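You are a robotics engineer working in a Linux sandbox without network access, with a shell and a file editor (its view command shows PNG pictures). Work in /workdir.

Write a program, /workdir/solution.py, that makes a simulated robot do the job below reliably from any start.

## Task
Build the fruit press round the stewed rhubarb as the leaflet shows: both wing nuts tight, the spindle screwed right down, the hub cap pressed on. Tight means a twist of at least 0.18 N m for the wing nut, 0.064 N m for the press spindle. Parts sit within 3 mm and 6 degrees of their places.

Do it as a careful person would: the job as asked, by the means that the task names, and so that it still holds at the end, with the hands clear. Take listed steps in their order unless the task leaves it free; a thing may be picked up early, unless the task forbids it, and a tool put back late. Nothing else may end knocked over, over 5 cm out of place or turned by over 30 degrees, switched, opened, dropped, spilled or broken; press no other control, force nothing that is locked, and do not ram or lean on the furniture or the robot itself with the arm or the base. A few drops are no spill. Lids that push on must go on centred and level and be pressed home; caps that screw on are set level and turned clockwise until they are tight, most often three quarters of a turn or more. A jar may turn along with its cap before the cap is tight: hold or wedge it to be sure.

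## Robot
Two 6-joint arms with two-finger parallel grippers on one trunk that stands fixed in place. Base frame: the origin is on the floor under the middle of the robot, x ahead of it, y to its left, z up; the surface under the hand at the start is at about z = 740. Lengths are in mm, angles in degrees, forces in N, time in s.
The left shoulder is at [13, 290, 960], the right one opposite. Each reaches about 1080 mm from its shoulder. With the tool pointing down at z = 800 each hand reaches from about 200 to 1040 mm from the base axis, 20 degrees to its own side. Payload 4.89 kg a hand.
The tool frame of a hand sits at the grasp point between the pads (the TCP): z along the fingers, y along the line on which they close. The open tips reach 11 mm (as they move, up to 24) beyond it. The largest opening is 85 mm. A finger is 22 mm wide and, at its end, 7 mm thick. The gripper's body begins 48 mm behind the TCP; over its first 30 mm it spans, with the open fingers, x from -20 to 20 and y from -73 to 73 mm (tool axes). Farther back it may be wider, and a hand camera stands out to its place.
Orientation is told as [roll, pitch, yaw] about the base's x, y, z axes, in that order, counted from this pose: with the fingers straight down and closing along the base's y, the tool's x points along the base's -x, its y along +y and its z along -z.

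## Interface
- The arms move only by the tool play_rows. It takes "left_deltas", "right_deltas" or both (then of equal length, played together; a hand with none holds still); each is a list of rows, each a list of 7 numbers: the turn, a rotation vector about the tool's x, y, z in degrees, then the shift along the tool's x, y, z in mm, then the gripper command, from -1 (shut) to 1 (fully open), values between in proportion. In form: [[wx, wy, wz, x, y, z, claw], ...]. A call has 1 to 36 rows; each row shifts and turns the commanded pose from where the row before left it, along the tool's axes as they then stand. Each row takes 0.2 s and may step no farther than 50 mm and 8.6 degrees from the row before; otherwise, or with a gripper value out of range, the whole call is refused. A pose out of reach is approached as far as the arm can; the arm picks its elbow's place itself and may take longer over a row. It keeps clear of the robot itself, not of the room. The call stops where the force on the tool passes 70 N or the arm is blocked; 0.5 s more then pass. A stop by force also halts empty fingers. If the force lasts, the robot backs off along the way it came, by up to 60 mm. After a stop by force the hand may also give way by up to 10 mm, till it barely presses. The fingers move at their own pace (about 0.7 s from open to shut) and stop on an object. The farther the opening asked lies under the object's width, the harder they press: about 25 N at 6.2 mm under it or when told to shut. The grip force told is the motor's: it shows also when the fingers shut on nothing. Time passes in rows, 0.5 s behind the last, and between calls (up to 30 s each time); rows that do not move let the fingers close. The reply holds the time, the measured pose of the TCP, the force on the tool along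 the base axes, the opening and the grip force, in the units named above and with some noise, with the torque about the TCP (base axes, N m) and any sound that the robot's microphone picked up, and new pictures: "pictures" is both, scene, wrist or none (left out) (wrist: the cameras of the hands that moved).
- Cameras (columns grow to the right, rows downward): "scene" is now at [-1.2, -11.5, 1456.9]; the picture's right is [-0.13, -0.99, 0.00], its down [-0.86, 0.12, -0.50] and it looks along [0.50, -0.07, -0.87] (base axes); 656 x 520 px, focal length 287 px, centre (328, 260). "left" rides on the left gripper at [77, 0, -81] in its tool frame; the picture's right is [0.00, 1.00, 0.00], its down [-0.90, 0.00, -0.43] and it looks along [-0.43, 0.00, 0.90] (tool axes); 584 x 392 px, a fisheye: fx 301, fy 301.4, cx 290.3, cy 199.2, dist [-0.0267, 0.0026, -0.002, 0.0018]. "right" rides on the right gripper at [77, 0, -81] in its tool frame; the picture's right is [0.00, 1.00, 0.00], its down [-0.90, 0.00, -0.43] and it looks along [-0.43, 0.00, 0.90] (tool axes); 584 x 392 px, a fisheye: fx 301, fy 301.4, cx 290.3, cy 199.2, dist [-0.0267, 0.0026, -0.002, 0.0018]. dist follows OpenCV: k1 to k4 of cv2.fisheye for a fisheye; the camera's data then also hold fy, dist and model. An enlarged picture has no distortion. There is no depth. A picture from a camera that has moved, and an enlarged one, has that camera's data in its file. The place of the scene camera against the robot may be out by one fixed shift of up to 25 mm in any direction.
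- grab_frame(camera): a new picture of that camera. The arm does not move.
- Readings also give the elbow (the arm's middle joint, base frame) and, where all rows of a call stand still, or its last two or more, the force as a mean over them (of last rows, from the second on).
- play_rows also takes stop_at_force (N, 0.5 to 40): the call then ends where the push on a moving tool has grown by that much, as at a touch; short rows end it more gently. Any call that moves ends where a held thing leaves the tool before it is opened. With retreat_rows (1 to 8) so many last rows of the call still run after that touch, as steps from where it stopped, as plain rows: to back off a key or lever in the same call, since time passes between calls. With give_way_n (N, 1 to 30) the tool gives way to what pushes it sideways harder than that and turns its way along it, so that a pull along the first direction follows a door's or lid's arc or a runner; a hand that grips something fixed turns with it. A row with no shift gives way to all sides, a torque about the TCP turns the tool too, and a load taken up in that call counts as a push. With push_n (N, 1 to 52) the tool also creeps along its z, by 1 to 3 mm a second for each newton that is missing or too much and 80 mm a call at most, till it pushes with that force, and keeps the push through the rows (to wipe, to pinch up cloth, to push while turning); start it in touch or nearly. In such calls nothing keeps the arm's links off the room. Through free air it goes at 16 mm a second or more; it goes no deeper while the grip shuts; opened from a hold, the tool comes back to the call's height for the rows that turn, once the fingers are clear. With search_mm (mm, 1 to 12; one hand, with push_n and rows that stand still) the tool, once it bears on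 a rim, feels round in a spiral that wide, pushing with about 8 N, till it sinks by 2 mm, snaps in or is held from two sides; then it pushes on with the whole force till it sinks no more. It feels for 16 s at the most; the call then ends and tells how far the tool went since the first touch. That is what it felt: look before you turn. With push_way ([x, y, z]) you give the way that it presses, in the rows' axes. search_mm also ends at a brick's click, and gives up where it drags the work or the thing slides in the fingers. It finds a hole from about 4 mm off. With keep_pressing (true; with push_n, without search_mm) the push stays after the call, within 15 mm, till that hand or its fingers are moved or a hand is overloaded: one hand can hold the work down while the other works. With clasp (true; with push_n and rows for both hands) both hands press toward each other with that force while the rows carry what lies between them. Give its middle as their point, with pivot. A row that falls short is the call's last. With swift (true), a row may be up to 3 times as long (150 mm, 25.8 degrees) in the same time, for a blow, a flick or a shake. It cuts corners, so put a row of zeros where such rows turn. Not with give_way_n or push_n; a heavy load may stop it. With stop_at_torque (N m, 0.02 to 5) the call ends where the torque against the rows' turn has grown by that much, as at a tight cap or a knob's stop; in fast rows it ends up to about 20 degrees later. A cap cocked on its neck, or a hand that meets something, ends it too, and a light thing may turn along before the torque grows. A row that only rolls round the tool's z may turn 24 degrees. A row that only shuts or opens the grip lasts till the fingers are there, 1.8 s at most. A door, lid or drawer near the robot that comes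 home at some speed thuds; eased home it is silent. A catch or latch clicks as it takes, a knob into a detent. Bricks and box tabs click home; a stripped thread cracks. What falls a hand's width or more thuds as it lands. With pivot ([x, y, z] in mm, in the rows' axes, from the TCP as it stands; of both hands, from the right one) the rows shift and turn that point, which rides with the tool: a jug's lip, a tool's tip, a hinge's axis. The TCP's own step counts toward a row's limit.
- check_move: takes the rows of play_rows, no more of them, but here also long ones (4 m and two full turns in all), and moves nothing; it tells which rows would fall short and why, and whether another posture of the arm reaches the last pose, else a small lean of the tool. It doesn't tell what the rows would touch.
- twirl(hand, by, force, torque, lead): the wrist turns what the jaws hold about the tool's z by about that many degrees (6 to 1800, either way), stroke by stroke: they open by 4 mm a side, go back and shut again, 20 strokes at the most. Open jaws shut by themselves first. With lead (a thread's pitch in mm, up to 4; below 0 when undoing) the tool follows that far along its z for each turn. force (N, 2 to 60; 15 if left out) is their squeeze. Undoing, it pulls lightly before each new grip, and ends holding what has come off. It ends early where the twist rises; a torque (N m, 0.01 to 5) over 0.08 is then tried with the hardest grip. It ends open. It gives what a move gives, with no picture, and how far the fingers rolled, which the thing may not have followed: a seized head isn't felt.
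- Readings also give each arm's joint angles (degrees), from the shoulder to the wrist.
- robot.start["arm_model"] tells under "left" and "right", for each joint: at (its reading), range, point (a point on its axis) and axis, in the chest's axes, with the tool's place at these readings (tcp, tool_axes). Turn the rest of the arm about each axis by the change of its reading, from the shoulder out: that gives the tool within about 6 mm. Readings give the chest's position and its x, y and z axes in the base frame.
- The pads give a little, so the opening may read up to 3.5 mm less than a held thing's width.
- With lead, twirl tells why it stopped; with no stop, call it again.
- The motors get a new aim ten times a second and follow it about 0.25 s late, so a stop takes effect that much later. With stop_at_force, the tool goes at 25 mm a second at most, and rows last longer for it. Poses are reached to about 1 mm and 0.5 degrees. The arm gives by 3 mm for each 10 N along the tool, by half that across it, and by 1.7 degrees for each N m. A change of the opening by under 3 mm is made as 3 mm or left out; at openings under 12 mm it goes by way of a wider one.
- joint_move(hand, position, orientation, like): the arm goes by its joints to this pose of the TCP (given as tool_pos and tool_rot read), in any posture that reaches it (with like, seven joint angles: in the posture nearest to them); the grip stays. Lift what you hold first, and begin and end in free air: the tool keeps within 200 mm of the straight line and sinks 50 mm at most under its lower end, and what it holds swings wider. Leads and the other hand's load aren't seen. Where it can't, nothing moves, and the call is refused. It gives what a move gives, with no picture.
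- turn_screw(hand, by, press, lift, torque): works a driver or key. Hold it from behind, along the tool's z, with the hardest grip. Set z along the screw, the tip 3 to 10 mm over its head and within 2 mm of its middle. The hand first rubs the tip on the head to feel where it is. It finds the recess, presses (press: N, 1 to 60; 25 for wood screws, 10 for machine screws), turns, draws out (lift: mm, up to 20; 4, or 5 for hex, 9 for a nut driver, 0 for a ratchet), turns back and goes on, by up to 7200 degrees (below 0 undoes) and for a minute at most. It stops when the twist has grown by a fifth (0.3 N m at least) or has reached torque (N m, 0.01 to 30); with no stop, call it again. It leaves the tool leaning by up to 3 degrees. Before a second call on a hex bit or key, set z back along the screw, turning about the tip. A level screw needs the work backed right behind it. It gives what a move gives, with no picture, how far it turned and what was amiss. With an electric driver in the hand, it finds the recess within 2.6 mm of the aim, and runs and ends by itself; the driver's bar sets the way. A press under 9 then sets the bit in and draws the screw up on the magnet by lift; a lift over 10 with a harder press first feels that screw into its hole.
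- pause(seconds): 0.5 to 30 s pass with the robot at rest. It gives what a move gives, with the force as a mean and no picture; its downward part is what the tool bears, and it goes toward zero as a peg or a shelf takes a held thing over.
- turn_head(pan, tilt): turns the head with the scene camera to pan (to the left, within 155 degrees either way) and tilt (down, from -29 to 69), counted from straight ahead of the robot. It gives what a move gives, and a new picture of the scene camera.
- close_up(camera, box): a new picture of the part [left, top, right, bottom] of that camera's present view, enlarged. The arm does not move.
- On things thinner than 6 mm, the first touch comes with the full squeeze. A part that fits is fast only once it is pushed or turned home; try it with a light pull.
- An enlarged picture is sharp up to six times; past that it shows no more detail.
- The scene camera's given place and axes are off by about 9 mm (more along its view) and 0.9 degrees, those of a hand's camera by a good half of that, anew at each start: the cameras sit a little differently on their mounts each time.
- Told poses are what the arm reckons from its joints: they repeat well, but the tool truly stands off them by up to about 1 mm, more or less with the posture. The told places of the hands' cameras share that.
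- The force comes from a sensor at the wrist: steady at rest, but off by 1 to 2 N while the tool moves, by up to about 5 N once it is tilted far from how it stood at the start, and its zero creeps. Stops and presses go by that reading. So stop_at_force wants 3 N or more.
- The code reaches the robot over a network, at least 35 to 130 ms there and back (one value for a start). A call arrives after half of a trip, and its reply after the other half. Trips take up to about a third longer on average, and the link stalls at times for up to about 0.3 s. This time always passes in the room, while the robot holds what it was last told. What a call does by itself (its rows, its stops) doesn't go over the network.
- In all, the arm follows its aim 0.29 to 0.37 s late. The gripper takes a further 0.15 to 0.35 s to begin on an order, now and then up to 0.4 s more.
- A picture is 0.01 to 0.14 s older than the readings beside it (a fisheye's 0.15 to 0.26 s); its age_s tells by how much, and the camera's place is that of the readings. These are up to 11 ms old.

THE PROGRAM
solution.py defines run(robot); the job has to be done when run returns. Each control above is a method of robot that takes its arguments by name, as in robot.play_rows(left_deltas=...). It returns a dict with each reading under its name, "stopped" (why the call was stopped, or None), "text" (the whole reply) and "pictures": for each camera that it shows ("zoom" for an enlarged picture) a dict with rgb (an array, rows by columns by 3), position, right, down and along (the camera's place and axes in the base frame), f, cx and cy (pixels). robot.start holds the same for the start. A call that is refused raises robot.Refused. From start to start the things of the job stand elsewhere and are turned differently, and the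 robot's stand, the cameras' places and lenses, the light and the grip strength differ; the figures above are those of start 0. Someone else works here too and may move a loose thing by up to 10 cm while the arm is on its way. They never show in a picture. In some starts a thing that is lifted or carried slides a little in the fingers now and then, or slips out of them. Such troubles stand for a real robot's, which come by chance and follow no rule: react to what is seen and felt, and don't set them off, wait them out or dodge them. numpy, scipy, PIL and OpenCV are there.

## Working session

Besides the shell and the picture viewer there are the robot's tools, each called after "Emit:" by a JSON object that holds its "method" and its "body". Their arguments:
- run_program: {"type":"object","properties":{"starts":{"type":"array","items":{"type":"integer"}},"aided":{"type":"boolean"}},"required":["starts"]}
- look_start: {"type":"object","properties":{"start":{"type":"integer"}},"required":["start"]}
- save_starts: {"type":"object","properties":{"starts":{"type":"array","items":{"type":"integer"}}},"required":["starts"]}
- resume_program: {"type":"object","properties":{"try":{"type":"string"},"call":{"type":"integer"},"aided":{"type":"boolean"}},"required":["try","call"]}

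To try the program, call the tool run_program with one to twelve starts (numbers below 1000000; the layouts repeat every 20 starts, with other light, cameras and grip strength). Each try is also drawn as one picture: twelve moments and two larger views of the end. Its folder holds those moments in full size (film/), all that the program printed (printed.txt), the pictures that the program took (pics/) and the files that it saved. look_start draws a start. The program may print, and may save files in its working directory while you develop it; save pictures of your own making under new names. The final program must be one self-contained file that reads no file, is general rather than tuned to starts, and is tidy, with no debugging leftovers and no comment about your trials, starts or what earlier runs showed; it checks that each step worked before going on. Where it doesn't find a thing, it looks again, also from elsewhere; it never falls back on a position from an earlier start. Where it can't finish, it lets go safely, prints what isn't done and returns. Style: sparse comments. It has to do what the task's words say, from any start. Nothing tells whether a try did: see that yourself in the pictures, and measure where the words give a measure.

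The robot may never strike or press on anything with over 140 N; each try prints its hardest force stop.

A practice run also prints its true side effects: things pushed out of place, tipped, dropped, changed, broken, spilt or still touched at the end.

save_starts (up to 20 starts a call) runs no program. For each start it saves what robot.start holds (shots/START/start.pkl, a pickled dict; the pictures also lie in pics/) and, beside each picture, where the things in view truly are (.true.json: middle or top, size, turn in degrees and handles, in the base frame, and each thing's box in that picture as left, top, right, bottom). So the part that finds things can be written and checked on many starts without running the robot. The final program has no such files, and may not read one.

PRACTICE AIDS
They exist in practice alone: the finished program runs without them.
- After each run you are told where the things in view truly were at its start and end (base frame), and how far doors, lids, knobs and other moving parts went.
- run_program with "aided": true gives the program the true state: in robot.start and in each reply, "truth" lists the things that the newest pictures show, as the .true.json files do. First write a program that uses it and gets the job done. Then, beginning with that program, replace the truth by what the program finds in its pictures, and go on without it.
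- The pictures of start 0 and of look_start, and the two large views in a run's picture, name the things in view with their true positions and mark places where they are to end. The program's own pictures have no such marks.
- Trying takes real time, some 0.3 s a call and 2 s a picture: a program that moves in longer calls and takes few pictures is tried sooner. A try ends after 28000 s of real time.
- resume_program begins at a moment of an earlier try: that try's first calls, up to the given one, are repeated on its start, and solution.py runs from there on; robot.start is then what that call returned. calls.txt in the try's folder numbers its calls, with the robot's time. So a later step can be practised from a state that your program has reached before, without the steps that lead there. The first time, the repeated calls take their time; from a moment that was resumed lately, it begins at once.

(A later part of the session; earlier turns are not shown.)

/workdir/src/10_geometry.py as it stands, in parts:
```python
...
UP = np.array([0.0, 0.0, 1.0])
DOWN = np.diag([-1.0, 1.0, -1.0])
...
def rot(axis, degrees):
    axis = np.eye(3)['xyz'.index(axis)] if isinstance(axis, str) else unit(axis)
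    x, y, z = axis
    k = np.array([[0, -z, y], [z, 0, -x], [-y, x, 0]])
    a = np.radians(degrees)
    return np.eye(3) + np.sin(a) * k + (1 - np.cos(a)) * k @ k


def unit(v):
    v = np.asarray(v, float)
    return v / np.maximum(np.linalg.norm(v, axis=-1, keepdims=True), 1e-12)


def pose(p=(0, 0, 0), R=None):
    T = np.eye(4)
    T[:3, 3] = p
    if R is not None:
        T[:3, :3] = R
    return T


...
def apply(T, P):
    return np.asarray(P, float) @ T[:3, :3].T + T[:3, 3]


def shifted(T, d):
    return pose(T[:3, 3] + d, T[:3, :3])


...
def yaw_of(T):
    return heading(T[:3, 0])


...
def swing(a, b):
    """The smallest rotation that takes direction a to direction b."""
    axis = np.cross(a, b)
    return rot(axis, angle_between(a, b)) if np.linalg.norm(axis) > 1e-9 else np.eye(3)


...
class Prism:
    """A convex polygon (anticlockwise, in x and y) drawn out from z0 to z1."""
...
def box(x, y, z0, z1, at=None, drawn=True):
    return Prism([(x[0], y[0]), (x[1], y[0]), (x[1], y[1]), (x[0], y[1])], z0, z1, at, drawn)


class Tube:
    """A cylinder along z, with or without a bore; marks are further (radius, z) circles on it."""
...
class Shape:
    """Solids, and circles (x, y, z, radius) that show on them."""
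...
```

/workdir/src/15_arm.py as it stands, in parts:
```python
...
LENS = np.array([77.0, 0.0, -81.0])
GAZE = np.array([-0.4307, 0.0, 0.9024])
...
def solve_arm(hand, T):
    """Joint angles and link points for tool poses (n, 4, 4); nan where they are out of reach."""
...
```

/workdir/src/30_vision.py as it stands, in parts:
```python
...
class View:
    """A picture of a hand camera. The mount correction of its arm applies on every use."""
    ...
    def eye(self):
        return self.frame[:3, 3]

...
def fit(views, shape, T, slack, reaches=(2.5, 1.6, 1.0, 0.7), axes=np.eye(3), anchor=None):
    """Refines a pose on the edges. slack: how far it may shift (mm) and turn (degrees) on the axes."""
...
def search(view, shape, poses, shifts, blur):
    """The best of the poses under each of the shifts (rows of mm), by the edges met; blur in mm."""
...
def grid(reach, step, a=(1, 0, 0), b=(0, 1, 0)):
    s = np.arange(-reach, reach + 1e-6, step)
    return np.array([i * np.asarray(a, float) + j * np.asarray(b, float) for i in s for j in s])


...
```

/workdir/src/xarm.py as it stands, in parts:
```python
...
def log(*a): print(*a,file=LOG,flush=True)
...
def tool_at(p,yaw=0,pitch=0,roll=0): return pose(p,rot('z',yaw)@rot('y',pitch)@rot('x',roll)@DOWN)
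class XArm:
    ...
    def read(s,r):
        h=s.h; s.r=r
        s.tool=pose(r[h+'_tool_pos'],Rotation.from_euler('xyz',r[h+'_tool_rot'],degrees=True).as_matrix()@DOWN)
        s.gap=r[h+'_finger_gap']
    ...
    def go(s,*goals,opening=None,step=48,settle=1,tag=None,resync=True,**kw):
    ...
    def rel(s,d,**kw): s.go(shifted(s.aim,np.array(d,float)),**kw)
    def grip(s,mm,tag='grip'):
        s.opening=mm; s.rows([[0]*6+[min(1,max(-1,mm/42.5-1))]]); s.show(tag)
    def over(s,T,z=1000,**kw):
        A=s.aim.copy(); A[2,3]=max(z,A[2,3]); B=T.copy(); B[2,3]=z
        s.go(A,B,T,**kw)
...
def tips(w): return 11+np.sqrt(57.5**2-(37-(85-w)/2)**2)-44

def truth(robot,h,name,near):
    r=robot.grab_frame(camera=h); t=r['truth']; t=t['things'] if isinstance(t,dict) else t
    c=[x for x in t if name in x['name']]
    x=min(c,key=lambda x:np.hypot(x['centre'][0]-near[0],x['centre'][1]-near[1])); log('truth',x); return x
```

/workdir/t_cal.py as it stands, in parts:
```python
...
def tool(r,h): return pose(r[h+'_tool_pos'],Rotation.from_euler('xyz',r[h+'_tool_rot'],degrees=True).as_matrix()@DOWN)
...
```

View /workdir/pics/a.png

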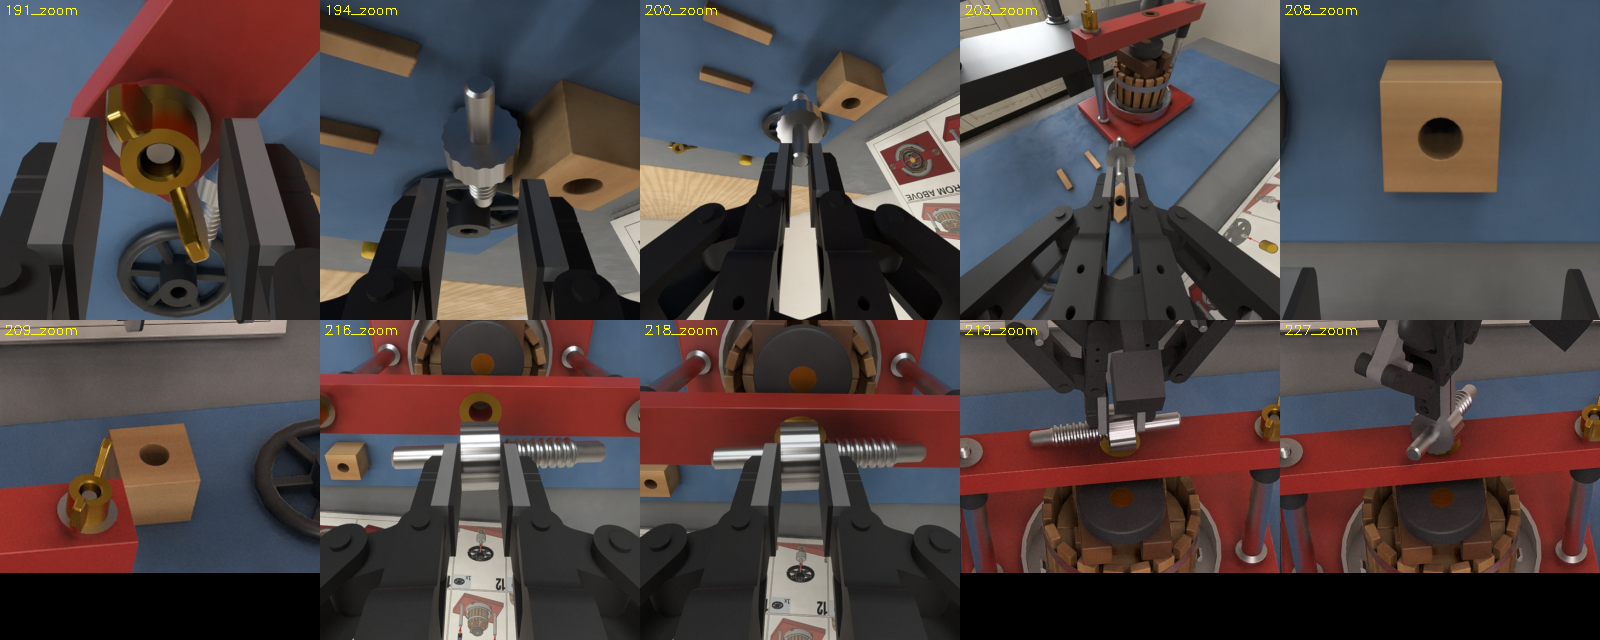

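```bash
cd /workdir
cat > src/20_parts.py <<'EOF'


# ---------------------------------------------------------------- the parts, as measured on the kit

PLATE_TOP, PAN_FLOOR, RHUBARB, SHOULDER, STUD_TOP = 24.0, 28.0, 73.0, 126.0, 181.5
POST, BLOCK_OFFSET, MAT = 100.0, 20.0, 9.0
LYING = rot('x', 90)
FLIPPED = rot('x', 180)
UPRIGHT = np.eye(3)


def arc(radius, angles):
    return radius * np.c_[np.cos(np.radians(angles)), np.sin(np.radians(angles))]


def spun(degrees):
    return pose(R=rot('z', degrees))


class Kind:
    """A sort of part. period: its symmetry about z (0 if round); rests: how it may lie."""

    def __init__(self, name, colour, shape, period=0, rests=(UPRIGHT,), reversible=False):
        self.name, self.colour, self.shape = name, colour, shape
        self.period, self.rests, self.reversible = period, rests, reversible

    def resting(self, R, xy, ground):
        """The pose with this orientation, its middle over xy and its lowest point on the ground."""
        middle = R @ self.shape.middle
        return pose((*(xy - middle[:2]), ground - (self.shape.corners @ R[2]).min()), R)


WING = [(8, 1), (15.5, 4), (20.3, 12.5), (21, 20), (17, 22), (8, 11)]

BASE = Kind('base', 'red', Shape(
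    [box((-120, 120), (-85, 85), 0, PLATE_TOP)]
    + [Tube(r, z0, z1, xy=(x, 0)) for x in (-POST, POST) for r, z0, z1 in (
        (12, PLATE_TOP, PLATE_TOP + 2), (8, PLATE_TOP + 2, SHOULDER), (4, SHOULDER, STUD_TOP))], spacing=3), 180)
STAND = Kind('spindle stand', 'wood', Shape([box((-20, 20), (-20, 20), 0, 32)], [(0, 0, 32, 7.7)]), 90)
REST = Kind('washer rest', 'wood', Shape([box((-22, 22), (-5, 5), 0, 8)]), 180)
PAN = Kind('juice pan', 'steel', Shape(
    [Tube(74.3, 0, 24, 71), Tube(71, 0, 4, drawn=False)]
    + [box((56.5, 61), (-3, 3), 4, 10, spun(a)) for a in range(0, 360, 60)], spacing=2), 60)
BASKET = Kind('basket', 'wood', Shape(
    [box((48.5, 55.2), (-6.7, 6.7), 0, 75, spun(a)) for a in range(0, 360, 20)]
    + [Tube(48.5, 0, 45, drawn=False)], spacing=4), 20)
BOARD = Kind('half-round board', 'wood', Shape(
    [Prism(arc(46, np.linspace(1.3, 178.7, 13)), 0, 12), box((-32.7, 32.7), (13, 27), 12, 31)], spacing=2), 360)
BLOCK = Kind('pressing block', 'brown', Shape([box((-40, 40), (-10, 10), 0, 20)]), 180)
PAD = Kind('pressure pad', 'black', Shape([Tube(29, 0, 14, marks=[(8, 14)])]))
COLLAR = Kind('spacer collar', 'black', Shape([Tube(11, 0, 24, 5)], spacing=1), 0, (UPRIGHT, LYING), True)
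BEAM = Kind('cross beam', 'red', Shape(
    [box((-118, 118), (-17, 17), 0, 20)],
    [(0, 0, 20, 13), (0, 0, 20, 7), (POST, 0, 20, 4.7), (-POST, 0, 20, 4.7)], 2), 180)
WASHER = Kind('washer', 'steel', Shape([Tube(12, 0, 3, 4.7)], spacing=1), reversible=True)
NUT = Kind('wing nut', 'brass', Shape(
    [Tube(8.5, 0, 11, 4.6)] + [Prism(WING, -2, 2, pose(R=rot('z', a) @ LYING)) for a in (0, 180)], spacing=1),
    180, (UPRIGHT, LYING @ rot('z', 17), LYING @ rot('z', -17)))
SPINDLE = Kind('spindle', 'steel', Shape(
    [Tube(3.5, 0, 14), Tube(6.3, 14, 48), Tube(15, 48, 64), Tube(4.3, 64, 96)]), 0, (LYING,))
WHEEL = Kind('hand wheel', 'black', Shape(
    [Tube(13, 0, 22.4, 5.3), Tube(44.5, 2, 6, 35.5)]
    + [box((13, 35.5), (-3, 3), 2, 6, spun(a)) for a in range(0, 360, 60)]), 60)
CAP = Kind('hub cap', 'yellow', Shape([Tube(11, 0, 14)], spacing=1))


class Thing:
    def __init__(self, kind, T):
        self.kind, self.T = kind, T

    @property
    def middle(self):
        return apply(self.T, self.kind.shape.middle)

    @property
    def top(self):
        return apply(self.T, self.kind.shape.corners)[:, 2].max()


def reach_of_tips(opening):
    """How far the finger tips stand beyond the TCP: they swing forward as they shut."""
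    return np.sqrt(57.5 ** 2 - (opening / 2 - 5.5) ** 2) - 33


def finger_outline(opening):
    """One finger as convex polygons in the tool's y and z, each with its half width."""
    y, z = opening / 2, reach_of_tips(opening)
    knuckle = (55 + opening / 12, -63 - opening / 3.5)
    return [([(y, z), (y, z - 38), (y + 7, z - 38), (y + 7, z)], 11),
            ([(y + 7, z - 18), (y + 7, z - 50), (y + 32, z - 52), (y + 14, z - 34)], 13.5),
            ([(y + 2, z - 40), (6, -80), (knuckle[0] + 7, knuckle[1] - 8), (knuckle[0] + 7, knuckle[1] + 4),
              (y + 32, z - 48)], 19.5)]


def fingers(opening):
    side_view = np.array([[0.0, 0, 1], [1, 0, 0], [0, 1, 0]])
    solids = [Prism(polygon, -half, half, pose(R=rot('z', a) @ side_view))
              for a in (0, 180) for polygon, half in finger_outline(opening)]
    return Shape(solids + [box((-20, 20), (-30, 30), -80, -48), Tube(38, -150, -70)])
EOF
cat > x6.py <<'EOF'
def pic(A,box,tag):
    c=A.robot.close_up(camera=A.h,box=[float(b) for b in box])['pictures']['zoom']; SH.append(dict(c,tool=A.tool.copy(),gap=A.gap,hand=A.h,tag=tag)); return c
def zoom(A,P,size,tag):
    c=A.zoom(P,size)['pictures']['zoom']; SH.append(dict(c,tool=A.tool.copy(),gap=A.gap,hand=A.h,tag=tag)); return c
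def cam(P,dist,yaw=0,tilt=0):
    R=rot('z',yaw)@rot('y',25.5-tilt)@DOWN
    return pose(np.array(P,float)-R@GAZE*dist-R@LENS,R)
def fix(A,T):
    A.aim=A.tool.copy(); A.go(T,settle=2)
def run(robot):
    global SH
    SH=[]; t0=time.time()
    L,R=XArm(robot,'left'),XArm(robot,'right')
    tr=robot.start['truth']; tr=tr['things'] if isinstance(tr,dict) else tr
    w=[t for t in tr if 'washer' in t['name']]; bx=w[0]['centre'][0]-55; by=max(t['centre'][1] for t in w)+170
    B=np.array([bx,by,749.])
    try:
        L.go(cam(B+(0,60,60),250,0,0),settle=3); zoom(L,B+(0,0,40),330,'cal')
        L.go(cam(B+(0,30,60),270,-70,20),settle=3); zoom(L,B+(0,0,60),330,'cal')
        L.go(cam(B+(0,30,60),270,60,10),settle=3); zoom(L,B+(0,0,60),330,'cal')
        L.go(cam(B+(100,290,0),340,0,0),settle=3); pic(L,(94,0,486,392),'survey')
        L.go(tool_at((380,480,1050),20))
        R.go(cam(B+(170,-290,0),300),settle=3); pic(R,(94,0,486,392),'survey')
        R.go(cam(B+(0,-290,0),300),settle=3); pic(R,(94,0,486,392),'survey')
        R.go(cam(B+(-20,-40,0),330),settle=3); pic(R,(94,0,486,392),'survey')
        R.go(cam(B+(0,-30,60),270,70,20),settle=3); zoom(R,B+(0,0,60),330,'cal')
        R.go(cam(B+(0,-30,60),270,-60,10),settle=3); zoom(R,B+(0,0,60),330,'cal')
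        log('survey',time.time()-t0)
        nuts=[t for t in tr if 'nut' in t['name'] and 85<t['tilt']<95 and np.hypot(t['centre'][0]-60,t['centre'][1]+420)>300]
        for k,t in enumerate(nuts):
            c=np.array(t['centre'],float); ground=749 if c[2]>752 else 740
            R.over(cam(c,170,0,0),z=1020 if k==0 else 900,settle=3)
            t=truth(robot,'right','nut',c); c=np.array(t['centre'],float)
            v=View(zoom(R,c,80,'nut'),R.tool,np.eye(4))
            R.go(cam(c,170,0,35),settle=3); v2=View(zoom(R,c,80,'nut'),R.tool,np.eye(4))
            best=[]
            for rest in NUT.rests[1:]:
                sc=0
                for vv in (v,v2):
                    T=search(vv,NUT.shape,[NUT.resting(rot('z',t['yaw']+a)@rest,c[:2],ground) for a in (0,180)],grid(8,.5),.4)[0][1]
                    T,s=fit([vv],NUT.shape,T,np.array([3,3,3,2,2,3.])); sc+=s
                best.append((sc,T))
            log([round(b[0],2) for b in best]); N=max(best,key=lambda b:b[0])[1]
            N=shifted(N,c-apply(N,(0,0,11))); slope=np.degrees(np.arcsin(N[2,0]))
            variant=(int(bx/50+by/50+c[0])+k)%3; roll=(0,8,15)[variant]*np.sign(slope)
            x=unit(N[:3,2]*[1,1,0]); z=-UP; y=np.cross(z,x); side=np.sign(y@N[:3,0])
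            Rt=np.c_[x,y,z]; Rt=swing(y,y*np.cos(np.radians(roll))+UP*side*np.sin(np.radians(roll)))@Rt
            tip=apply(N,(0,0,17)); tip[2]=ground+28*np.sin(np.radians(abs(roll)))+1
            T=pose(tip,Rt)@pose((0,0,-tips(42)))
            if abs(solve_arm('right',T[None])[0][0,5])>165 : log('skip'); continue
            H=shifted(T,(0,0,40)); mid=tool_at(R.aim[:3,3],yaw_of(H@pose(R=DOWN))/2)
            R.go(mid,H,opening=50,settle=4)
            t2=truth(robot,'right','nut',c)
            if np.linalg.norm(np.array(t2['centre'])-c)>2: log('moved'); R.go(shifted(mid,(0,0,30))); continue
            fix(R,shifted(T,(0,0,6))); log('VARIANT roll',roll,'slope',slope)
            R.rel((0,0,-12),stop_at_force=3,step=3,tag='touch'); zoom(R,apply(R.tool,(0,0,22)),70,'touch')
            R.grip(44); zoom(R,apply(R.tool,(0,0,22)),70,'44')
            R.grip(39); zoom(R,apply(R.tool,(0,0,22)),70,'39')
            R.rel((0,0,15),settle=2,tag='lifted'); zoom(R,apply(R.tool,(0,0,22)),70,'lift')
            if R.gap>40: R.grip(0); zoom(R,apply(R.tool,(0,0,22)),70,'hard')
            R.rel((0,0,-14),stop_at_force=3,step=4); R.grip(52); R.go(H,shifted(mid,(0,0,30)))
    except Exception as e:
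        import traceback; log(traceback.format_exc())
    log('wall',time.time()-t0,'sim',R.r['time'],time.time())
    pickle.dump(SH,open('shots.pkl','wb'))
EOF
cat src/10_geometry.py src/15_arm.py src/20_parts.py src/30_vision.py src/xarm.py x6.py > solution.py; python3 -c "
import os; os.chdir('/tmp'); exec(open('/workdir/solution.py').read()); print(fingers(40).corners.min(0), NUT.resting(NUT.rests[1],np.zeros(2),0))"
```

```text
[ -38.   -65.3 -150. ] [[ 1.  -0.3  0.   0. ]
 [ 0.   0.  -1.  11. ]
 [ 0.3  1.   0.   8.5]
 [ 0.   0.   0.   1. ]]
```

Emit:
{"method": "run_program", "body": {"starts": [22,23,24,25,26,27,28,30,31,32,33,35], "aided": true}}

```text
start 22: the program ran to its end; ended at 30 s after 19 calls; force stops 0; side effects: none; picture: runs/014_start22/film.png
truly, at the start (base frame, mm): juice pan middle [300.0, 209.0, 761.0], turned -173.0 degrees; press basket middle [480.0, 215.0, 786.0], turned -90.0 degrees; half-round board middle [305.0, 348.0, 764.0], turned 0.0 degrees; pressing block middle [227.0, 9.0, 759.0], turned 3.0 degrees; spacer collar middle [224.0, -323.0, 761.0], turned -37.0 degrees; thick washer middle [395.0, -180.0, 758.0], turned -90.0 degrees; half-round board middle [529.0, 346.0, 764.0], turned -93.0 degrees; pressing block middle [326.0, -281.0, 759.0], turned 178.0 degrees; spacer collar middle [240.0, -373.0, 761.0], turned -123.0 degrees; thick washer middle [395.0, -240.0, 758.0], turned -90.0 degrees; pressure pad middle [367.0, -451.0, 747.0], turned 0.0 degrees; cross beam middle [500.0, -10.0, 759.0], turned -90.0 degrees; hand wheel middle [485.0, -290.0, 759.0], turned -90.0 degrees; wing nut middle [279.0, -248.0, 757.0], turned -12.0 degrees; wing nut middle [292.0, -431.0, 748.0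], turned 78.0 degrees; press spindle middle [490.0, -190.0, 797.0], turned -90.0 degrees
truly, at the end (base frame, mm): juice pan middle [300.0, 209.0, 761.0], turned -173.0 degrees; press basket middle [480.0, 215.0, 786.0], turned -90.0 degrees; half-round board middle [305.0, 348.0, 764.0], turned 0.0 degrees; pressing block middle [227.0, 9.0, 759.0], turned 3.0 degrees; spacer collar middle [224.0, -323.0, 761.0], turned -37.0 degrees; thick washer middle [395.0, -180.0, 758.0], turned -90.0 degrees; half-round board middle [529.0, 346.0, 764.0], turned -93.0 degrees; pressing block middle [326.0, -281.0, 759.0], turned 178.0 degrees; spacer collar middle [240.0, -373.0, 761.0], turned -123.0 degrees; thick washer middle [395.0, -240.0, 758.0], turned -90.0 degrees; pressure pad middle [367.0, -451.0, 747.0], turned 0.0 degrees; cross beam middle [500.0, -10.0, 759.0], turned -90.0 degrees; hand wheel middle [485.0, -290.0, 759.0], turned -90.0 degrees; wing nut middle [279.0, -248.0, 757.0], turned -12.0 degrees; wing nut middle [292.0, -431.0, 748.0], turned 78.0 degrees; press spindle middle [490.0, -190.0, 797.0], turned -90.0 degrees

start 23: the program ran to its end; ended at 80 s after 61 calls; force stops 0; side effects: none; picture: runs/014_start23/film.png
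truly, at the start (base frame, mm): juice pan middle [615.0, 165.0, 761.0], turned -90.0 degrees; press basket middle [780.0, 165.0, 786.0], turned -90.0 degrees; half-round board middle [605.0, 298.0, 764.0], turned 0.0 degrees; pressing block middle [528.0, -226.0, 759.0], turned 101.0 degrees; spacer collar middle [554.0, -493.0, 752.0], turned 82.0 degrees; thick washer middle [695.0, -230.0, 758.0], turned -90.0 degrees; half-round board middle [711.0, 316.0, 764.0], turned -108.0 degrees; pressing block middle [538.0, -328.0, 759.0], turned -67.0 degrees; spacer collar middle [614.0, -363.0, 761.0], turned -160.0 degrees; thick washer middle [695.0, -290.0, 758.0], turned -90.0 degrees; pressure pad middle [797.0, -502.0, 747.0], turned -65.0 degrees; cross beam middle [800.0, -60.0, 759.0], turned -90.0 degrees; hand wheel middle [811.0, -338.0, 759.0], turned -7.0 degrees; wing nut middle [625.0, -284.0, 757.0], turned -127.0 degrees; wing nut middle [621.0, -433.0, 757.0], turned -80.0 degrees; press spindle middle [750.0, -236.0, 764.0], turned 57.0 degrees
truly, at the end (base frame, mm): juice pan middle [615.0, 165.0, 761.0], turned -90.0 degrees; press basket middle [780.0, 165.0, 786.0], turned -90.0 degrees; half-round board middle [605.0, 298.0, 764.0], turned 0.0 degrees; pressing block middle [528.0, -226.0, 759.0], turned 101.0 degrees; spacer collar middle [554.0, -493.0, 752.0], turned 82.0 degrees; thick washer middle [695.0, -230.0, 758.0], turned -90.0 degrees; half-round board middle [711.0, 316.0, 764.0], turned -108.0 degrees; pressing block middle [538.0, -328.0, 759.0], turned -67.0 degrees; spacer collar middle [614.0, -363.0, 761.0], turned -160.0 degrees; thick washer middle [695.0, -290.0, 758.0], turned -90.0 degrees; pressure pad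 middle [797.0, -502.0, 747.0], turned -65.0 degrees; cross beam middle [800.0, -60.0, 759.0], turned -90.0 degrees; hand wheel middle [811.0, -338.0, 759.0], turned -7.0 degrees; wing nut middle [625.0, -284.0, 757.0], turned -128.0 degrees; wing nut middle [620.0, -432.0, 757.0], turned -80.0 degrees; press spindle middle [748.0, -235.0, 764.0], turned 146.0 degrees

start 24: the program ran to its end; ended at 81 s after 59 calls; force stops 0; side effects: none; picture: runs/014_start24/film.png
truly, at the start (base frame, mm): juice pan middle [365.0, 165.0, 761.0], turned -90.0 degrees; press basket middle [530.0, 165.0, 786.0], turned -90.0 degrees; half-round board middle [335.0, 302.0, 764.0], turned -83.0 degrees; pressing block middle [439.0, -492.0, 750.0], turned 96.0 degrees; spacer collar middle [293.0, -493.0, 750.0], turned 3.0 degrees; thick washer middle [445.0, -230.0, 758.0], turned -90.0 degrees; half-round board middle [521.0, 323.0, 764.0], turned -2.0 degrees; pressing block middle [352.0, -243.0, 759.0], turned -48.0 degrees; spacer collar middle [353.0, -420.0, 761.0], turned 118.0 degrees; thick washer middle [445.0, -290.0, 758.0], turned -90.0 degrees; pressure pad middle [335.0, -357.0, 756.0], turned -90.0 degrees; cross beam middle [550.0, -60.0, 759.0], turned -90.0 degrees; hand wheel middle [535.0, -340.0, 759.0], turned -90.0 degrees; wing nut middle [474.0, -415.0, 757.0], turned 162.0 degrees; wing nut middle [516.0, -491.0, 748.0], turned -163.0 degrees; press spindle middle [534.0, -205.0, 764.0], turned -156.0 degrees
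truly, at the end (base frame, mm): juice pan middle [365.0, 165.0, 761.0], turned -90.0 degrees; press basket middle [530.0, 165.0, 786.0], turned -90.0 degrees; half-round board middle [335.0, 302.0, 764.0], turned -83.0 degrees; pressing block middle [429.0, -490.0, 750.0], turned -176.0 degrees; spacer collar middle [293.0, -493.0, 750.0], turned 3.0 degrees; thick washer middle [445.0, -230.0, 758.0], turned -90.0 degrees; half-round board middle [521.0, 323.0, 764.0], turned -2.0 degrees; pressing block middle [352.0, -243.0, 759.0], turned -48.0 degrees; spacer collar middle [353.0, -420.0, 761.0], turned 118.0 degrees; thick washer middle [445.0, -290.0, 758.0], turned -90.0 degrees; pressure pad middle [335.0, -357.0, 756.0], turned -90.0 degrees; cross beam middle [550.0, -60.0, 759.0], turned -90.0 degrees; hand wheel middle [535.0, -340.0, 759.0], turned -90.0 degrees; wing nut middle [475.0, -415.0, 757.0], turned 158.0 degrees; wing nut middle [516.0, -493.0, 748.0], turned -165.0 degrees; press spindle middle [533.0, -203.0, 764.0], turned 115.0 degrees

start 25: the program ran to its end; ended at 81 s after 59 calls; force stops 0; side effects: none; picture: runs/014_start25/film.png
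truly, at the start (base frame, mm): juice pan middle [426.0, 161.0, 761.0], turned 100.0 degrees; press basket middle [580.0, 165.0, 786.0], turned -90.0 degrees; half-round board middle [492.0, 312.0, 764.0], turned 94.0 degrees; pressing block middle [347.0, -233.0, 759.0], turned 135.0 degrees; spacer collar middle [404.0, -497.0, 750.0], turned 170.0 degrees; thick washer middle [495.0, -230.0, 758.0], turned -90.0 degrees; half-round board middle [592.0, 318.0, 764.0], turned -72.0 degrees; pressing block middle [358.0, -441.0, 759.0], turned 4.0 degrees; spacer collar middle [575.0, -450.0, 761.0], turned 157.0 degrees; thick washer middle [495.0, -290.0, 758.0], turned -90.0 degrees; pressure pad middle [378.0, -329.0, 756.0], turned 94.0 degrees; cross beam middle [616.0, -44.0, 759.0], turned 106.0 degrees; hand wheel middle [585.0, -340.0, 759.0], turned -90.0 degrees; wing nut middle [456.0, -346.0, 757.0], turned 146.0 degrees; wing nut middle [478.0, -443.0, 757.0], turned -155.0 degrees; press spindle middle [553.0, -224.0, 764.0], turned 68.0 degrees
truly, at the end (base frame, mm): juice pan middle [426.0, 161.0, 761.0], turned 100.0 degrees; press basket middle [580.0, 165.0, 786.0], turned -90.0 degrees; half-round board middle [492.0, 312.0, 764.0], turned 94.0 degrees; pressing block middle [347.0, -233.0, 759.0], turned 135.0 degrees; spacer collar middle [404.0, -497.0, 750.0], turned 170.0 degrees; thick washer middle [495.0, -230.0, 758.0], turned -90.0 degrees; half-round board middle [592.0, 318.0, 764.0], turned -72.0 degrees; pressing block middle [358.0, -441.0, 759.0], turned 4.0 degrees; spacer collar middle [575.0, -450.0, 761.0], turned 157.0 degrees; thick washer middle [495.0, -290.0, 758.0], turned -90.0 degrees; pressure pad middle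 [378.0, -329.0, 756.0], turned 94.0 degrees; cross beam middle [616.0, -44.0, 759.0], turned 106.0 degrees; hand wheel middle [585.0, -340.0, 759.0], turned -90.0 degrees; wing nut middle [454.0, -344.0, 757.0], turned 146.0 degrees; wing nut middle [476.0, -445.0, 757.0], turned -152.0 degrees; press spindle middle [551.0, -223.0, 764.0], turned 157.0 degrees

start 26: the program ran to its end; ended at 75 s after 59 calls; force stops 0; side effects: none; picture: runs/014_start26/film.png
truly, at the start (base frame, mm): juice pan middle [438.0, 267.0, 761.0], turned -168.0 degrees; press basket middle [630.0, 265.0, 786.0], turned -90.0 degrees; half-round board middle [455.0, 398.0, 764.0], turned 0.0 degrees; pressing block middle [396.0, -152.0, 759.0], turned -91.0 degrees; spacer collar middle [380.0, -316.0, 761.0], turned -29.0 degrees; thick washer middle [545.0, -130.0, 758.0], turned -90.0 degrees; half-round board middle [585.0, 398.0, 764.0], turned 0.0 degrees; pressing block middle [457.0, -225.0, 759.0], turned -144.0 degrees; spacer collar middle [637.0, -404.0, 752.0], turned 168.0 degrees; thick washer middle [545.0, -190.0, 758.0], turned -90.0 degrees; pressure pad middle [413.0, -401.0, 747.0], turned 126.0 degrees; cross beam middle [650.0, 40.0, 759.0], turned -90.0 degrees; hand wheel middle [635.0, -240.0, 759.0], turned -90.0 degrees; wing nut middle [543.0, -277.0, 757.0], turned 2.0 degrees; wing nut middle [533.0, -397.0, 748.0], turned -114.0 degrees; press spindle middle [677.0, -150.0, 764.0], turned -32.0 degrees
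truly, at the end (base frame, mm): juice pan middle [438.0, 267.0, 761.0], turned -168.0 degrees; press basket middle [630.0, 265.0, 786.0], turned -90.0 degrees; half-round board middle [455.0, 398.0, 764.0], turned 0.0 degrees; pressing block middle [396.0, -152.0, 759.0], turned -91.0 degrees; spacer collar middle [380.0, -316.0, 761.0], turned -29.0 degrees; thick washer middle [545.0, -130.0, 758.0], turned -90.0 degrees; half-round board middle [585.0, 398.0, 764.0], turned 0.0 degrees; pressing block middle [457.0, -225.0, 759.0], turned -144.0 degrees; spacer collar middle [637.0, -404.0, 752.0], turned 168.0 degrees; thick washer middle [545.0, -190.0, 758.0], turned -90.0 degrees; pressure pad middle [413.0, -401.0, 747.0], turned 126.0 degrees; cross beam middle [650.0, 40.0, 759.0], turned -90.0 degrees; hand wheel middle [635.0, -240.0, 759.0], turned -90.0 degrees; wing nut middle [543.0, -277.0, 757.0], turned -1.0 degrees; wing nut middle [535.0, -395.0, 748.0], turned -115.0 degrees; press spindle middle [677.0, -150.0, 764.0], turned -32.0 degrees

start 27: the program ran to its end; ended at 52 s after 38 calls; force stops 0; side effects: none; picture: runs/014_start27/film.png
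truly, at the start (base frame, mm): juice pan middle [303.0, 216.0, 761.0], turned -172.0 degrees; press basket middle [480.0, 215.0, 786.0], turned -90.0 degrees; half-round board middle [382.0, 362.0, 764.0], turned -142.0 degrees; pressing block middle [319.0, -232.0, 759.0], turned 109.0 degrees; spacer collar middle [201.0, -138.0, 750.0], turned -90.0 degrees; thick washer middle [395.0, -180.0, 758.0], turned -90.0 degrees; half-round board middle [493.0, 335.0, 764.0], turned 118.0 degrees; pressing block middle [271.0, -419.0, 759.0], turned -90.0 degrees; spacer collar middle [357.0, -347.0, 761.0], turned 92.0 degrees; thick washer middle [395.0, -240.0, 758.0], turned -90.0 degrees; pressure pad middle [226.0, -256.0, 756.0], turned -155.0 degrees; cross beam middle [504.0, 17.0, 759.0], turned -111.0 degrees; hand wheel middle [514.0, -311.0, 759.0], turned -161.0 degrees; wing nut middle [409.0, -323.0, 757.0], turned -42.0 degrees; wing nut middle [341.0, -444.0, 748.0], turned -90.0 degrees; press spindle middle [482.0, -233.0, 764.0], turned -16.0 degrees
truly, at the end (base frame, mm): juice pan middle [303.0, 216.0, 761.0], turned -172.0 degrees; press basket middle [480.0, 215.0, 786.0], turned -90.0 degrees; half-round board middle [382.0, 362.0, 764.0], turned -142.0 degrees; pressing block middle [319.0, -232.0, 759.0], turned 109.0 degrees; spacer collar middle [201.0, -138.0, 750.0], turned -90.0 degrees; thick washer middle [395.0, -180.0, 758.0], turned -90.0 degrees; half-round board middle [493.0, 335.0, 764.0], turned 118.0 degrees; pressing block middle [271.0, -419.0, 759.0], turned -90.0 degrees; spacer collar middle [357.0, -347.0, 761.0], turned 92.0 degrees; thick washer middle [395.0, -240.0, 758.0], turned -90.0 degrees; pressure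 pad middle [226.0, -256.0, 756.0], turned -155.0 degrees; cross beam middle [504.0, 17.0, 759.0], turned -111.0 degrees; hand wheel middle [514.0, -311.0, 759.0], turned -161.0 degrees; wing nut middle [407.0, -321.0, 757.0], turned -42.0 degrees; wing nut middle [341.0, -444.0, 748.0], turned -90.0 degrees; press spindle middle [481.0, -235.0, 764.0], turned -106.0 degrees

start 28: the program ran to its end; ended at 72 s after 59 calls; force stops 0; side effects: none; picture: runs/014_start28/film.png
truly, at the start (base frame, mm): juice pan middle [415.0, 215.0, 761.0], turned -90.0 degrees; press basket middle [563.0, 184.0, 786.0], turned -85.0 degrees; half-round board middle [408.0, 363.0, 764.0], turned -146.0 degrees; pressing block middle [458.0, -432.0, 757.0], turned 174.0 degrees; spacer collar middle [353.0, -178.0, 761.0], turned -48.0 degrees; thick washer middle [495.0, -180.0, 758.0], turned -90.0 degrees; half-round board middle [621.0, 337.0, 764.0], turned -22.0 degrees; pressing block middle [399.0, -311.0, 759.0], turned 82.0 degrees; spacer collar middle [320.0, -447.0, 750.0], turned -3.0 degrees; thick washer middle [495.0, -240.0, 758.0], turned -90.0 degrees; pressure pad middle [395.0, -413.0, 756.0], turned -18.0 degrees; cross beam middle [600.0, -10.0, 759.0], turned -90.0 degrees; hand wheel middle [585.0, -290.0, 759.0], turned -90.0 degrees; wing nut middle [486.0, -290.0, 757.0], turned 8.0 degrees; wing nut middle [550.0, -443.0, 748.0], turned -109.0 degrees; press spindle middle [590.0, -190.0, 797.0], turned -90.0 degrees
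truly, at the end (base frame, mm): juice pan middle [415.0, 215.0, 761.0], turned -90.0 degrees; press basket middle [563.0, 184.0, 786.0], turned -85.0 degrees; half-round board middle [408.0, 363.0, 764.0], turned -146.0 degrees; pressing block middle [458.0, -432.0, 757.0], turned 174.0 degrees; spacer collar middle [353.0, -178.0, 761.0], turned -48.0 degrees; thick washer middle [495.0, -180.0, 758.0], turned -90.0 degrees; half-round board middle [621.0, 337.0, 764.0], turned -22.0 degrees; pressing block middle [399.0, -311.0, 759.0], turned 82.0 degrees; spacer collar middle [320.0, -447.0, 750.0], turned -3.0 degrees; thick washer middle [495.0, -240.0, 758.0], turned -90.0 degrees; pressure pad middle [395.0, -413.0, 756.0], turned -18.0 degrees; cross beam middle [600.0, -10.0, 759.0], turned -90.0 degrees; hand wheel middle [585.0, -290.0, 759.0], turned -90.0 degrees; wing nut middle [485.0, -290.0, 757.0], turned 9.0 degrees; wing nut middle [551.0, -442.0, 748.0], turned -111.0 degrees; press spindle middle [590.0, -190.0, 797.0], turned -90.0 degrees

start 30: the program ran to its end; ended at 81 s after 59 calls; force stops 0; side effects: none; picture: runs/014_start30/film.png
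truly, at the start (base frame, mm): juice pan middle [365.0, 215.0, 761.0], turned -90.0 degrees; press basket middle [530.0, 215.0, 786.0], turned -90.0 degrees; half-round board middle [344.0, 346.0, 764.0], turned -24.0 degrees; pressing block middle [346.0, -314.0, 759.0], turned 102.0 degrees; spacer collar middle [365.0, -445.0, 750.0], turned 2.0 degrees; thick washer middle [445.0, -180.0, 758.0], turned -90.0 degrees; half-round board middle [556.0, 359.0, 764.0], turned 20.0 degrees; pressing block middle [309.0, -396.0, 759.0], turned 167.0 degrees; spacer collar middle [320.0, -224.0, 761.0], turned -55.0 degrees; thick washer middle [445.0, -240.0, 758.0], turned -90.0 degrees; pressure pad middle [549.0, -393.0, 756.0], turned -47.0 degrees; cross beam middle [550.0, -10.0, 759.0], turned -90.0 degrees; hand wheel middle [535.0, -290.0, 759.0], turned -90.0 degrees; wing nut middle [445.0, -297.0, 757.0], turned -157.0 degrees; wing nut middle [417.0, -425.0, 748.0], turned 155.0 degrees; press spindle middle [492.0, -179.0, 764.0], turned 67.0 degrees
truly, at the end (base frame, mm): juice pan middle [365.0, 215.0, 761.0], turned -90.0 degrees; press basket middle [530.0, 215.0, 786.0], turned -90.0 degrees; half-round board middle [344.0, 346.0, 764.0], turned -24.0 degrees; pressing block middle [346.0, -314.0, 759.0], turned 102.0 degrees; spacer collar middle [365.0, -445.0, 750.0], turned 2.0 degrees; thick washer middle [445.0, -180.0, 758.0], turned -90.0 degrees; half-round board middle [556.0, 359.0, 764.0], turned 20.0 degrees; pressing block middle [309.0, -396.0, 759.0], turned 167.0 degrees; spacer collar middle [320.0, -224.0, 761.0], turned -55.0 degrees; thick washer middle [445.0, -240.0, 758.0], turned -90.0 degrees; pressure pad middle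 [549.0, -393.0, 756.0], turned -47.0 degrees; cross beam middle [550.0, -10.0, 759.0], turned -90.0 degrees; hand wheel middle [535.0, -290.0, 759.0], turned -90.0 degrees; wing nut middle [444.0, -298.0, 757.0], turned -158.0 degrees; wing nut middle [417.0, -424.0, 748.0], turned 155.0 degrees; press spindle middle [490.0, -178.0, 764.0], turned 155.0 degrees

start 31: the program ran to its end; ended at 37 s after 24 calls; force stops 0; side effects: none; picture: runs/014_start31/film.png
truly, at the start (base frame, mm): juice pan middle [315.0, 215.0, 761.0], turned -90.0 degrees; press basket middle [480.0, 215.0, 786.0], turned -90.0 degrees; half-round board middle [286.0, 367.0, 764.0], turned -81.0 degrees; pressing block middle [222.0, -176.0, 759.0], turned 74.0 degrees; spacer collar middle [234.0, -386.0, 761.0], turned -122.0 degrees; thick washer middle [395.0, -180.0, 758.0], turned -90.0 degrees; half-round board middle [435.0, 348.0, 764.0], turned 0.0 degrees; pressing block middle [221.0, -444.0, 750.0], turned -85.0 degrees; spacer collar middle [328.0, -409.0, 761.0], turned -115.0 degrees; thick washer middle [395.0, -240.0, 758.0], turned -90.0 degrees; pressure pad middle [396.0, -432.0, 753.0], turned -25.0 degrees; cross beam middle [500.0, -10.0, 759.0], turned -90.0 degrees; hand wheel middle [485.0, -290.0, 759.0], turned -90.0 degrees; wing nut middle [393.0, -301.0, 757.0], turned 83.0 degrees; wing nut middle [289.0, -414.0, 757.0], turned -74.0 degrees; press spindle middle [450.0, -205.0, 764.0], turned 115.0 degrees
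truly, at the end (base frame, mm): juice pan middle [315.0, 215.0, 761.0], turned -90.0 degrees; press basket middle [480.0, 215.0, 786.0], turned -90.0 degrees; half-round board middle [286.0, 367.0, 764.0], turned -81.0 degrees; pressing block middle [222.0, -176.0, 759.0], turned 74.0 degrees; spacer collar middle [234.0, -386.0, 761.0], turned -122.0 degrees; thick washer middle [395.0, -180.0, 758.0], turned -90.0 degrees; half-round board middle [435.0, 348.0, 764.0], turned 0.0 degrees; pressing block middle [221.0, -444.0, 750.0], turned -85.0 degrees; spacer collar middle [328.0, -409.0, 761.0], turned -115.0 degrees; thick washer middle [395.0, -240.0, 758.0], turned -90.0 degrees; pressure pad middle [396.0, -432.0, 753.0], turned -25.0 degrees; cross beam middle [500.0, -10.0, 759.0], turned -90.0 degrees; hand wheel middle [485.0, -290.0, 759.0], turned -90.0 degrees; wing nut middle [393.0, -301.0, 757.0], turned 83.0 degrees; wing nut middle [289.0, -414.0, 757.0], turned -74.0 degrees; press spindle middle [450.0, -205.0, 764.0], turned 115.0 degrees

start 32: the program ran to its end; ended at 63 s after 43 calls; force stops 0; side effects: none; picture: runs/014_start32/film.png
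truly, at the start (base frame, mm): juice pan middle [315.0, 115.0, 761.0], turned -90.0 degrees; press basket middle [472.0, 129.0, 786.0], turned -12.0 degrees; half-round board middle [313.0, 257.0, 764.0], turned -171.0 degrees; pressing block middle [370.0, -554.0, 755.0], turned -36.0 degrees; spacer collar middle [298.0, -463.0, 761.0], turned -118.0 degrees; thick washer middle [395.0, -280.0, 758.0], turned -90.0 degrees; half-round board middle [454.0, 261.0, 764.0], turned 35.0 degrees; pressing block middle [241.0, -546.0, 750.0], turned 83.0 degrees; spacer collar middle [519.0, -548.0, 752.0], turned -94.0 degrees; thick washer middle [395.0, -340.0, 758.0], turned -90.0 degrees; pressure pad middle [285.0, -407.0, 756.0], turned -90.0 degrees; cross beam middle [500.0, -110.0, 759.0], turned -90.0 degrees; hand wheel middle [485.0, -390.0, 759.0], turned -90.0 degrees; wing nut middle [375.0, -398.0, 757.0], turned 56.0 degrees; wing nut middle [356.0, -474.0, 757.0], turned -13.0 degrees; press spindle middle [490.0, -290.0, 797.0], turned -90.0 degrees
truly, at the end (base frame, mm): juice pan middle [315.0, 115.0, 761.0], turned -90.0 degrees; press basket middle [472.0, 129.0, 786.0], turned -12.0 degrees; half-round board middle [313.0, 257.0, 764.0], turned -171.0 degrees; pressing block middle [370.0, -554.0, 755.0], turned -36.0 degrees; spacer collar middle [298.0, -463.0, 761.0], turned -118.0 degrees; thick washer middle [395.0, -280.0, 758.0], turned -90.0 degrees; half-round board middle [454.0, 261.0, 764.0], turned 35.0 degrees; pressing block middle [241.0, -546.0, 750.0], turned 83.0 degrees; spacer collar middle [519.0, -548.0, 752.0], turned -94.0 degrees; thick washer middle [395.0, -340.0, 758.0], turned -90.0 degrees; pressure pad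 middle [285.0, -407.0, 756.0], turned -90.0 degrees; cross beam middle [500.0, -110.0, 759.0], turned -90.0 degrees; hand wheel middle [485.0, -390.0, 759.0], turned -90.0 degrees; wing nut middle [374.0, -400.0, 757.0], turned 56.0 degrees; wing nut middle [354.0, -473.0, 757.0], turned -14.0 degrees; press spindle middle [490.0, -290.0, 797.0], turned -90.0 degrees

start 33: the program ran to its end; ended at 79 s after 59 calls; force stops 0; side effects: none; picture: runs/014_start33/film.png
truly, at the start (base frame, mm): juice pan middle [382.0, 209.0, 761.0], turned -85.0 degrees; press basket middle [580.0, 215.0, 786.0], turned -90.0 degrees; half-round board middle [405.0, 349.0, 764.0], turned 0.0 degrees; pressing block middle [326.0, -215.0, 759.0], turned -116.0 degrees; spacer collar middle [480.0, -309.0, 761.0], turned -69.0 degrees; thick washer middle [495.0, -180.0, 758.0], turned -90.0 degrees; half-round board middle [569.0, 342.0, 764.0], turned 38.0 degrees; pressing block middle [600.0, -445.0, 750.0], turned 80.0 degrees; spacer collar middle [333.0, -339.0, 761.0], turned 58.0 degrees; thick washer middle [495.0, -240.0, 758.0], turned -90.0 degrees; pressure pad middle [414.0, -439.0, 752.0], turned 34.0 degrees; cross beam middle [597.0, 19.0, 759.0], turned 98.0 degrees; hand wheel middle [585.0, -290.0, 759.0], turned -90.0 degrees; wing nut middle [387.0, -327.0, 757.0], turned 125.0 degrees; wing nut middle [493.0, -365.0, 757.0], turned -107.0 degrees; press spindle middle [542.0, -206.0, 764.0], turned 65.0 degrees
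truly, at the end (base frame, mm): juice pan middle [382.0, 209.0, 761.0], turned -85.0 degrees; press basket middle [580.0, 215.0, 786.0], turned -90.0 degrees; half-round board middle [405.0, 349.0, 764.0], turned 0.0 degrees; pressing block middle [326.0, -215.0, 759.0], turned -116.0 degrees; spacer collar middle [480.0, -309.0, 761.0], turned -69.0 degrees; thick washer middle [495.0, -180.0, 758.0], turned -90.0 degrees; half-round board middle [569.0, 342.0, 764.0], turned 38.0 degrees; pressing block middle [600.0, -445.0, 750.0], turned 80.0 degrees; spacer collar middle [333.0, -339.0, 761.0], turned 58.0 degrees; thick washer middle [495.0, -240.0, 758.0], turned -90.0 degrees; pressure pad middle [414.0, -439.0, 752.0], turned 34.0 degrees; cross beam middle [597.0, 19.0, 759.0], turned 98.0 degrees; hand wheel middle [585.0, -290.0, 759.0], turned -90.0 degrees; wing nut middle [386.0, -325.0, 757.0], turned 125.0 degrees; wing nut middle [492.0, -368.0, 757.0], turned -107.0 degrees; press spindle middle [540.0, -205.0, 764.0], turned 154.0 degrees

start 35: the program ran to its end; ended at 77 s after 61 calls; force stops 0; side effects: none; picture: runs/014_start35/film.png
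truly, at the start (base frame, mm): juice pan middle [335.0, 232.0, 761.0], turned -177.0 degrees; press basket middle [561.0, 179.0, 786.0], turned -180.0 degrees; half-round board middle [468.0, 357.0, 764.0], turned -102.0 degrees; pressing block middle [277.0, -183.0, 759.0], turned 35.0 degrees; spacer collar middle [301.0, -379.0, 761.0], turned 95.0 degrees; thick washer middle [445.0, -180.0, 758.0], turned -90.0 degrees; half-round board middle [577.0, 344.0, 764.0], turned -19.0 degrees; pressing block middle [292.0, -283.0, 759.0], turned -65.0 degrees; spacer collar middle [490.0, -181.0, 761.0], turned -179.0 degrees; thick washer middle [445.0, -240.0, 758.0], turned -90.0 degrees; pressure pad middle [493.0, -450.0, 747.0], turned 145.0 degrees; cross beam middle [509.0, -38.0, 759.0], turned 89.0 degrees; hand wheel middle [535.0, -290.0, 759.0], turned -90.0 degrees; wing nut middle [412.0, -261.0, 757.0], turned -91.0 degrees; wing nut middle [463.0, -363.0, 757.0], turned -121.0 degrees; press spindle middle [558.0, -103.0, 764.0], turned -105.0 degrees
truly, at the end (base frame, mm): juice pan middle [335.0, 232.0, 761.0], turned -177.0 degrees; press basket middle [561.0, 179.0, 786.0], turned -179.0 degrees; half-round board middle [468.0, 357.0, 764.0], turned -102.0 degrees; pressing block middle [277.0, -183.0, 759.0], turned 35.0 degrees; spacer collar middle [301.0, -379.0, 761.0], turned 95.0 degrees; thick washer middle [445.0, -180.0, 758.0], turned -90.0 degrees; half-round board middle [577.0, 344.0, 764.0], turned -19.0 degrees; pressing block middle [292.0, -283.0, 759.0], turned -65.0 degrees; spacer collar middle [490.0, -181.0, 761.0], turned -179.0 degrees; thick washer middle [445.0, -240.0, 758.0], turned -90.0 degrees; pressure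 pad middle [493.0, -450.0, 747.0], turned 145.0 degrees; cross beam middle [509.0, -38.0, 759.0], turned 89.0 degrees; hand wheel middle [535.0, -290.0, 759.0], turned -90.0 degrees; wing nut middle [412.0, -260.0, 757.0], turned -88.0 degrees; wing nut middle [461.0, -365.0, 757.0], turned -119.0 degrees; press spindle middle [555.0, -102.0, 764.0], turned 166.0 degrees
```

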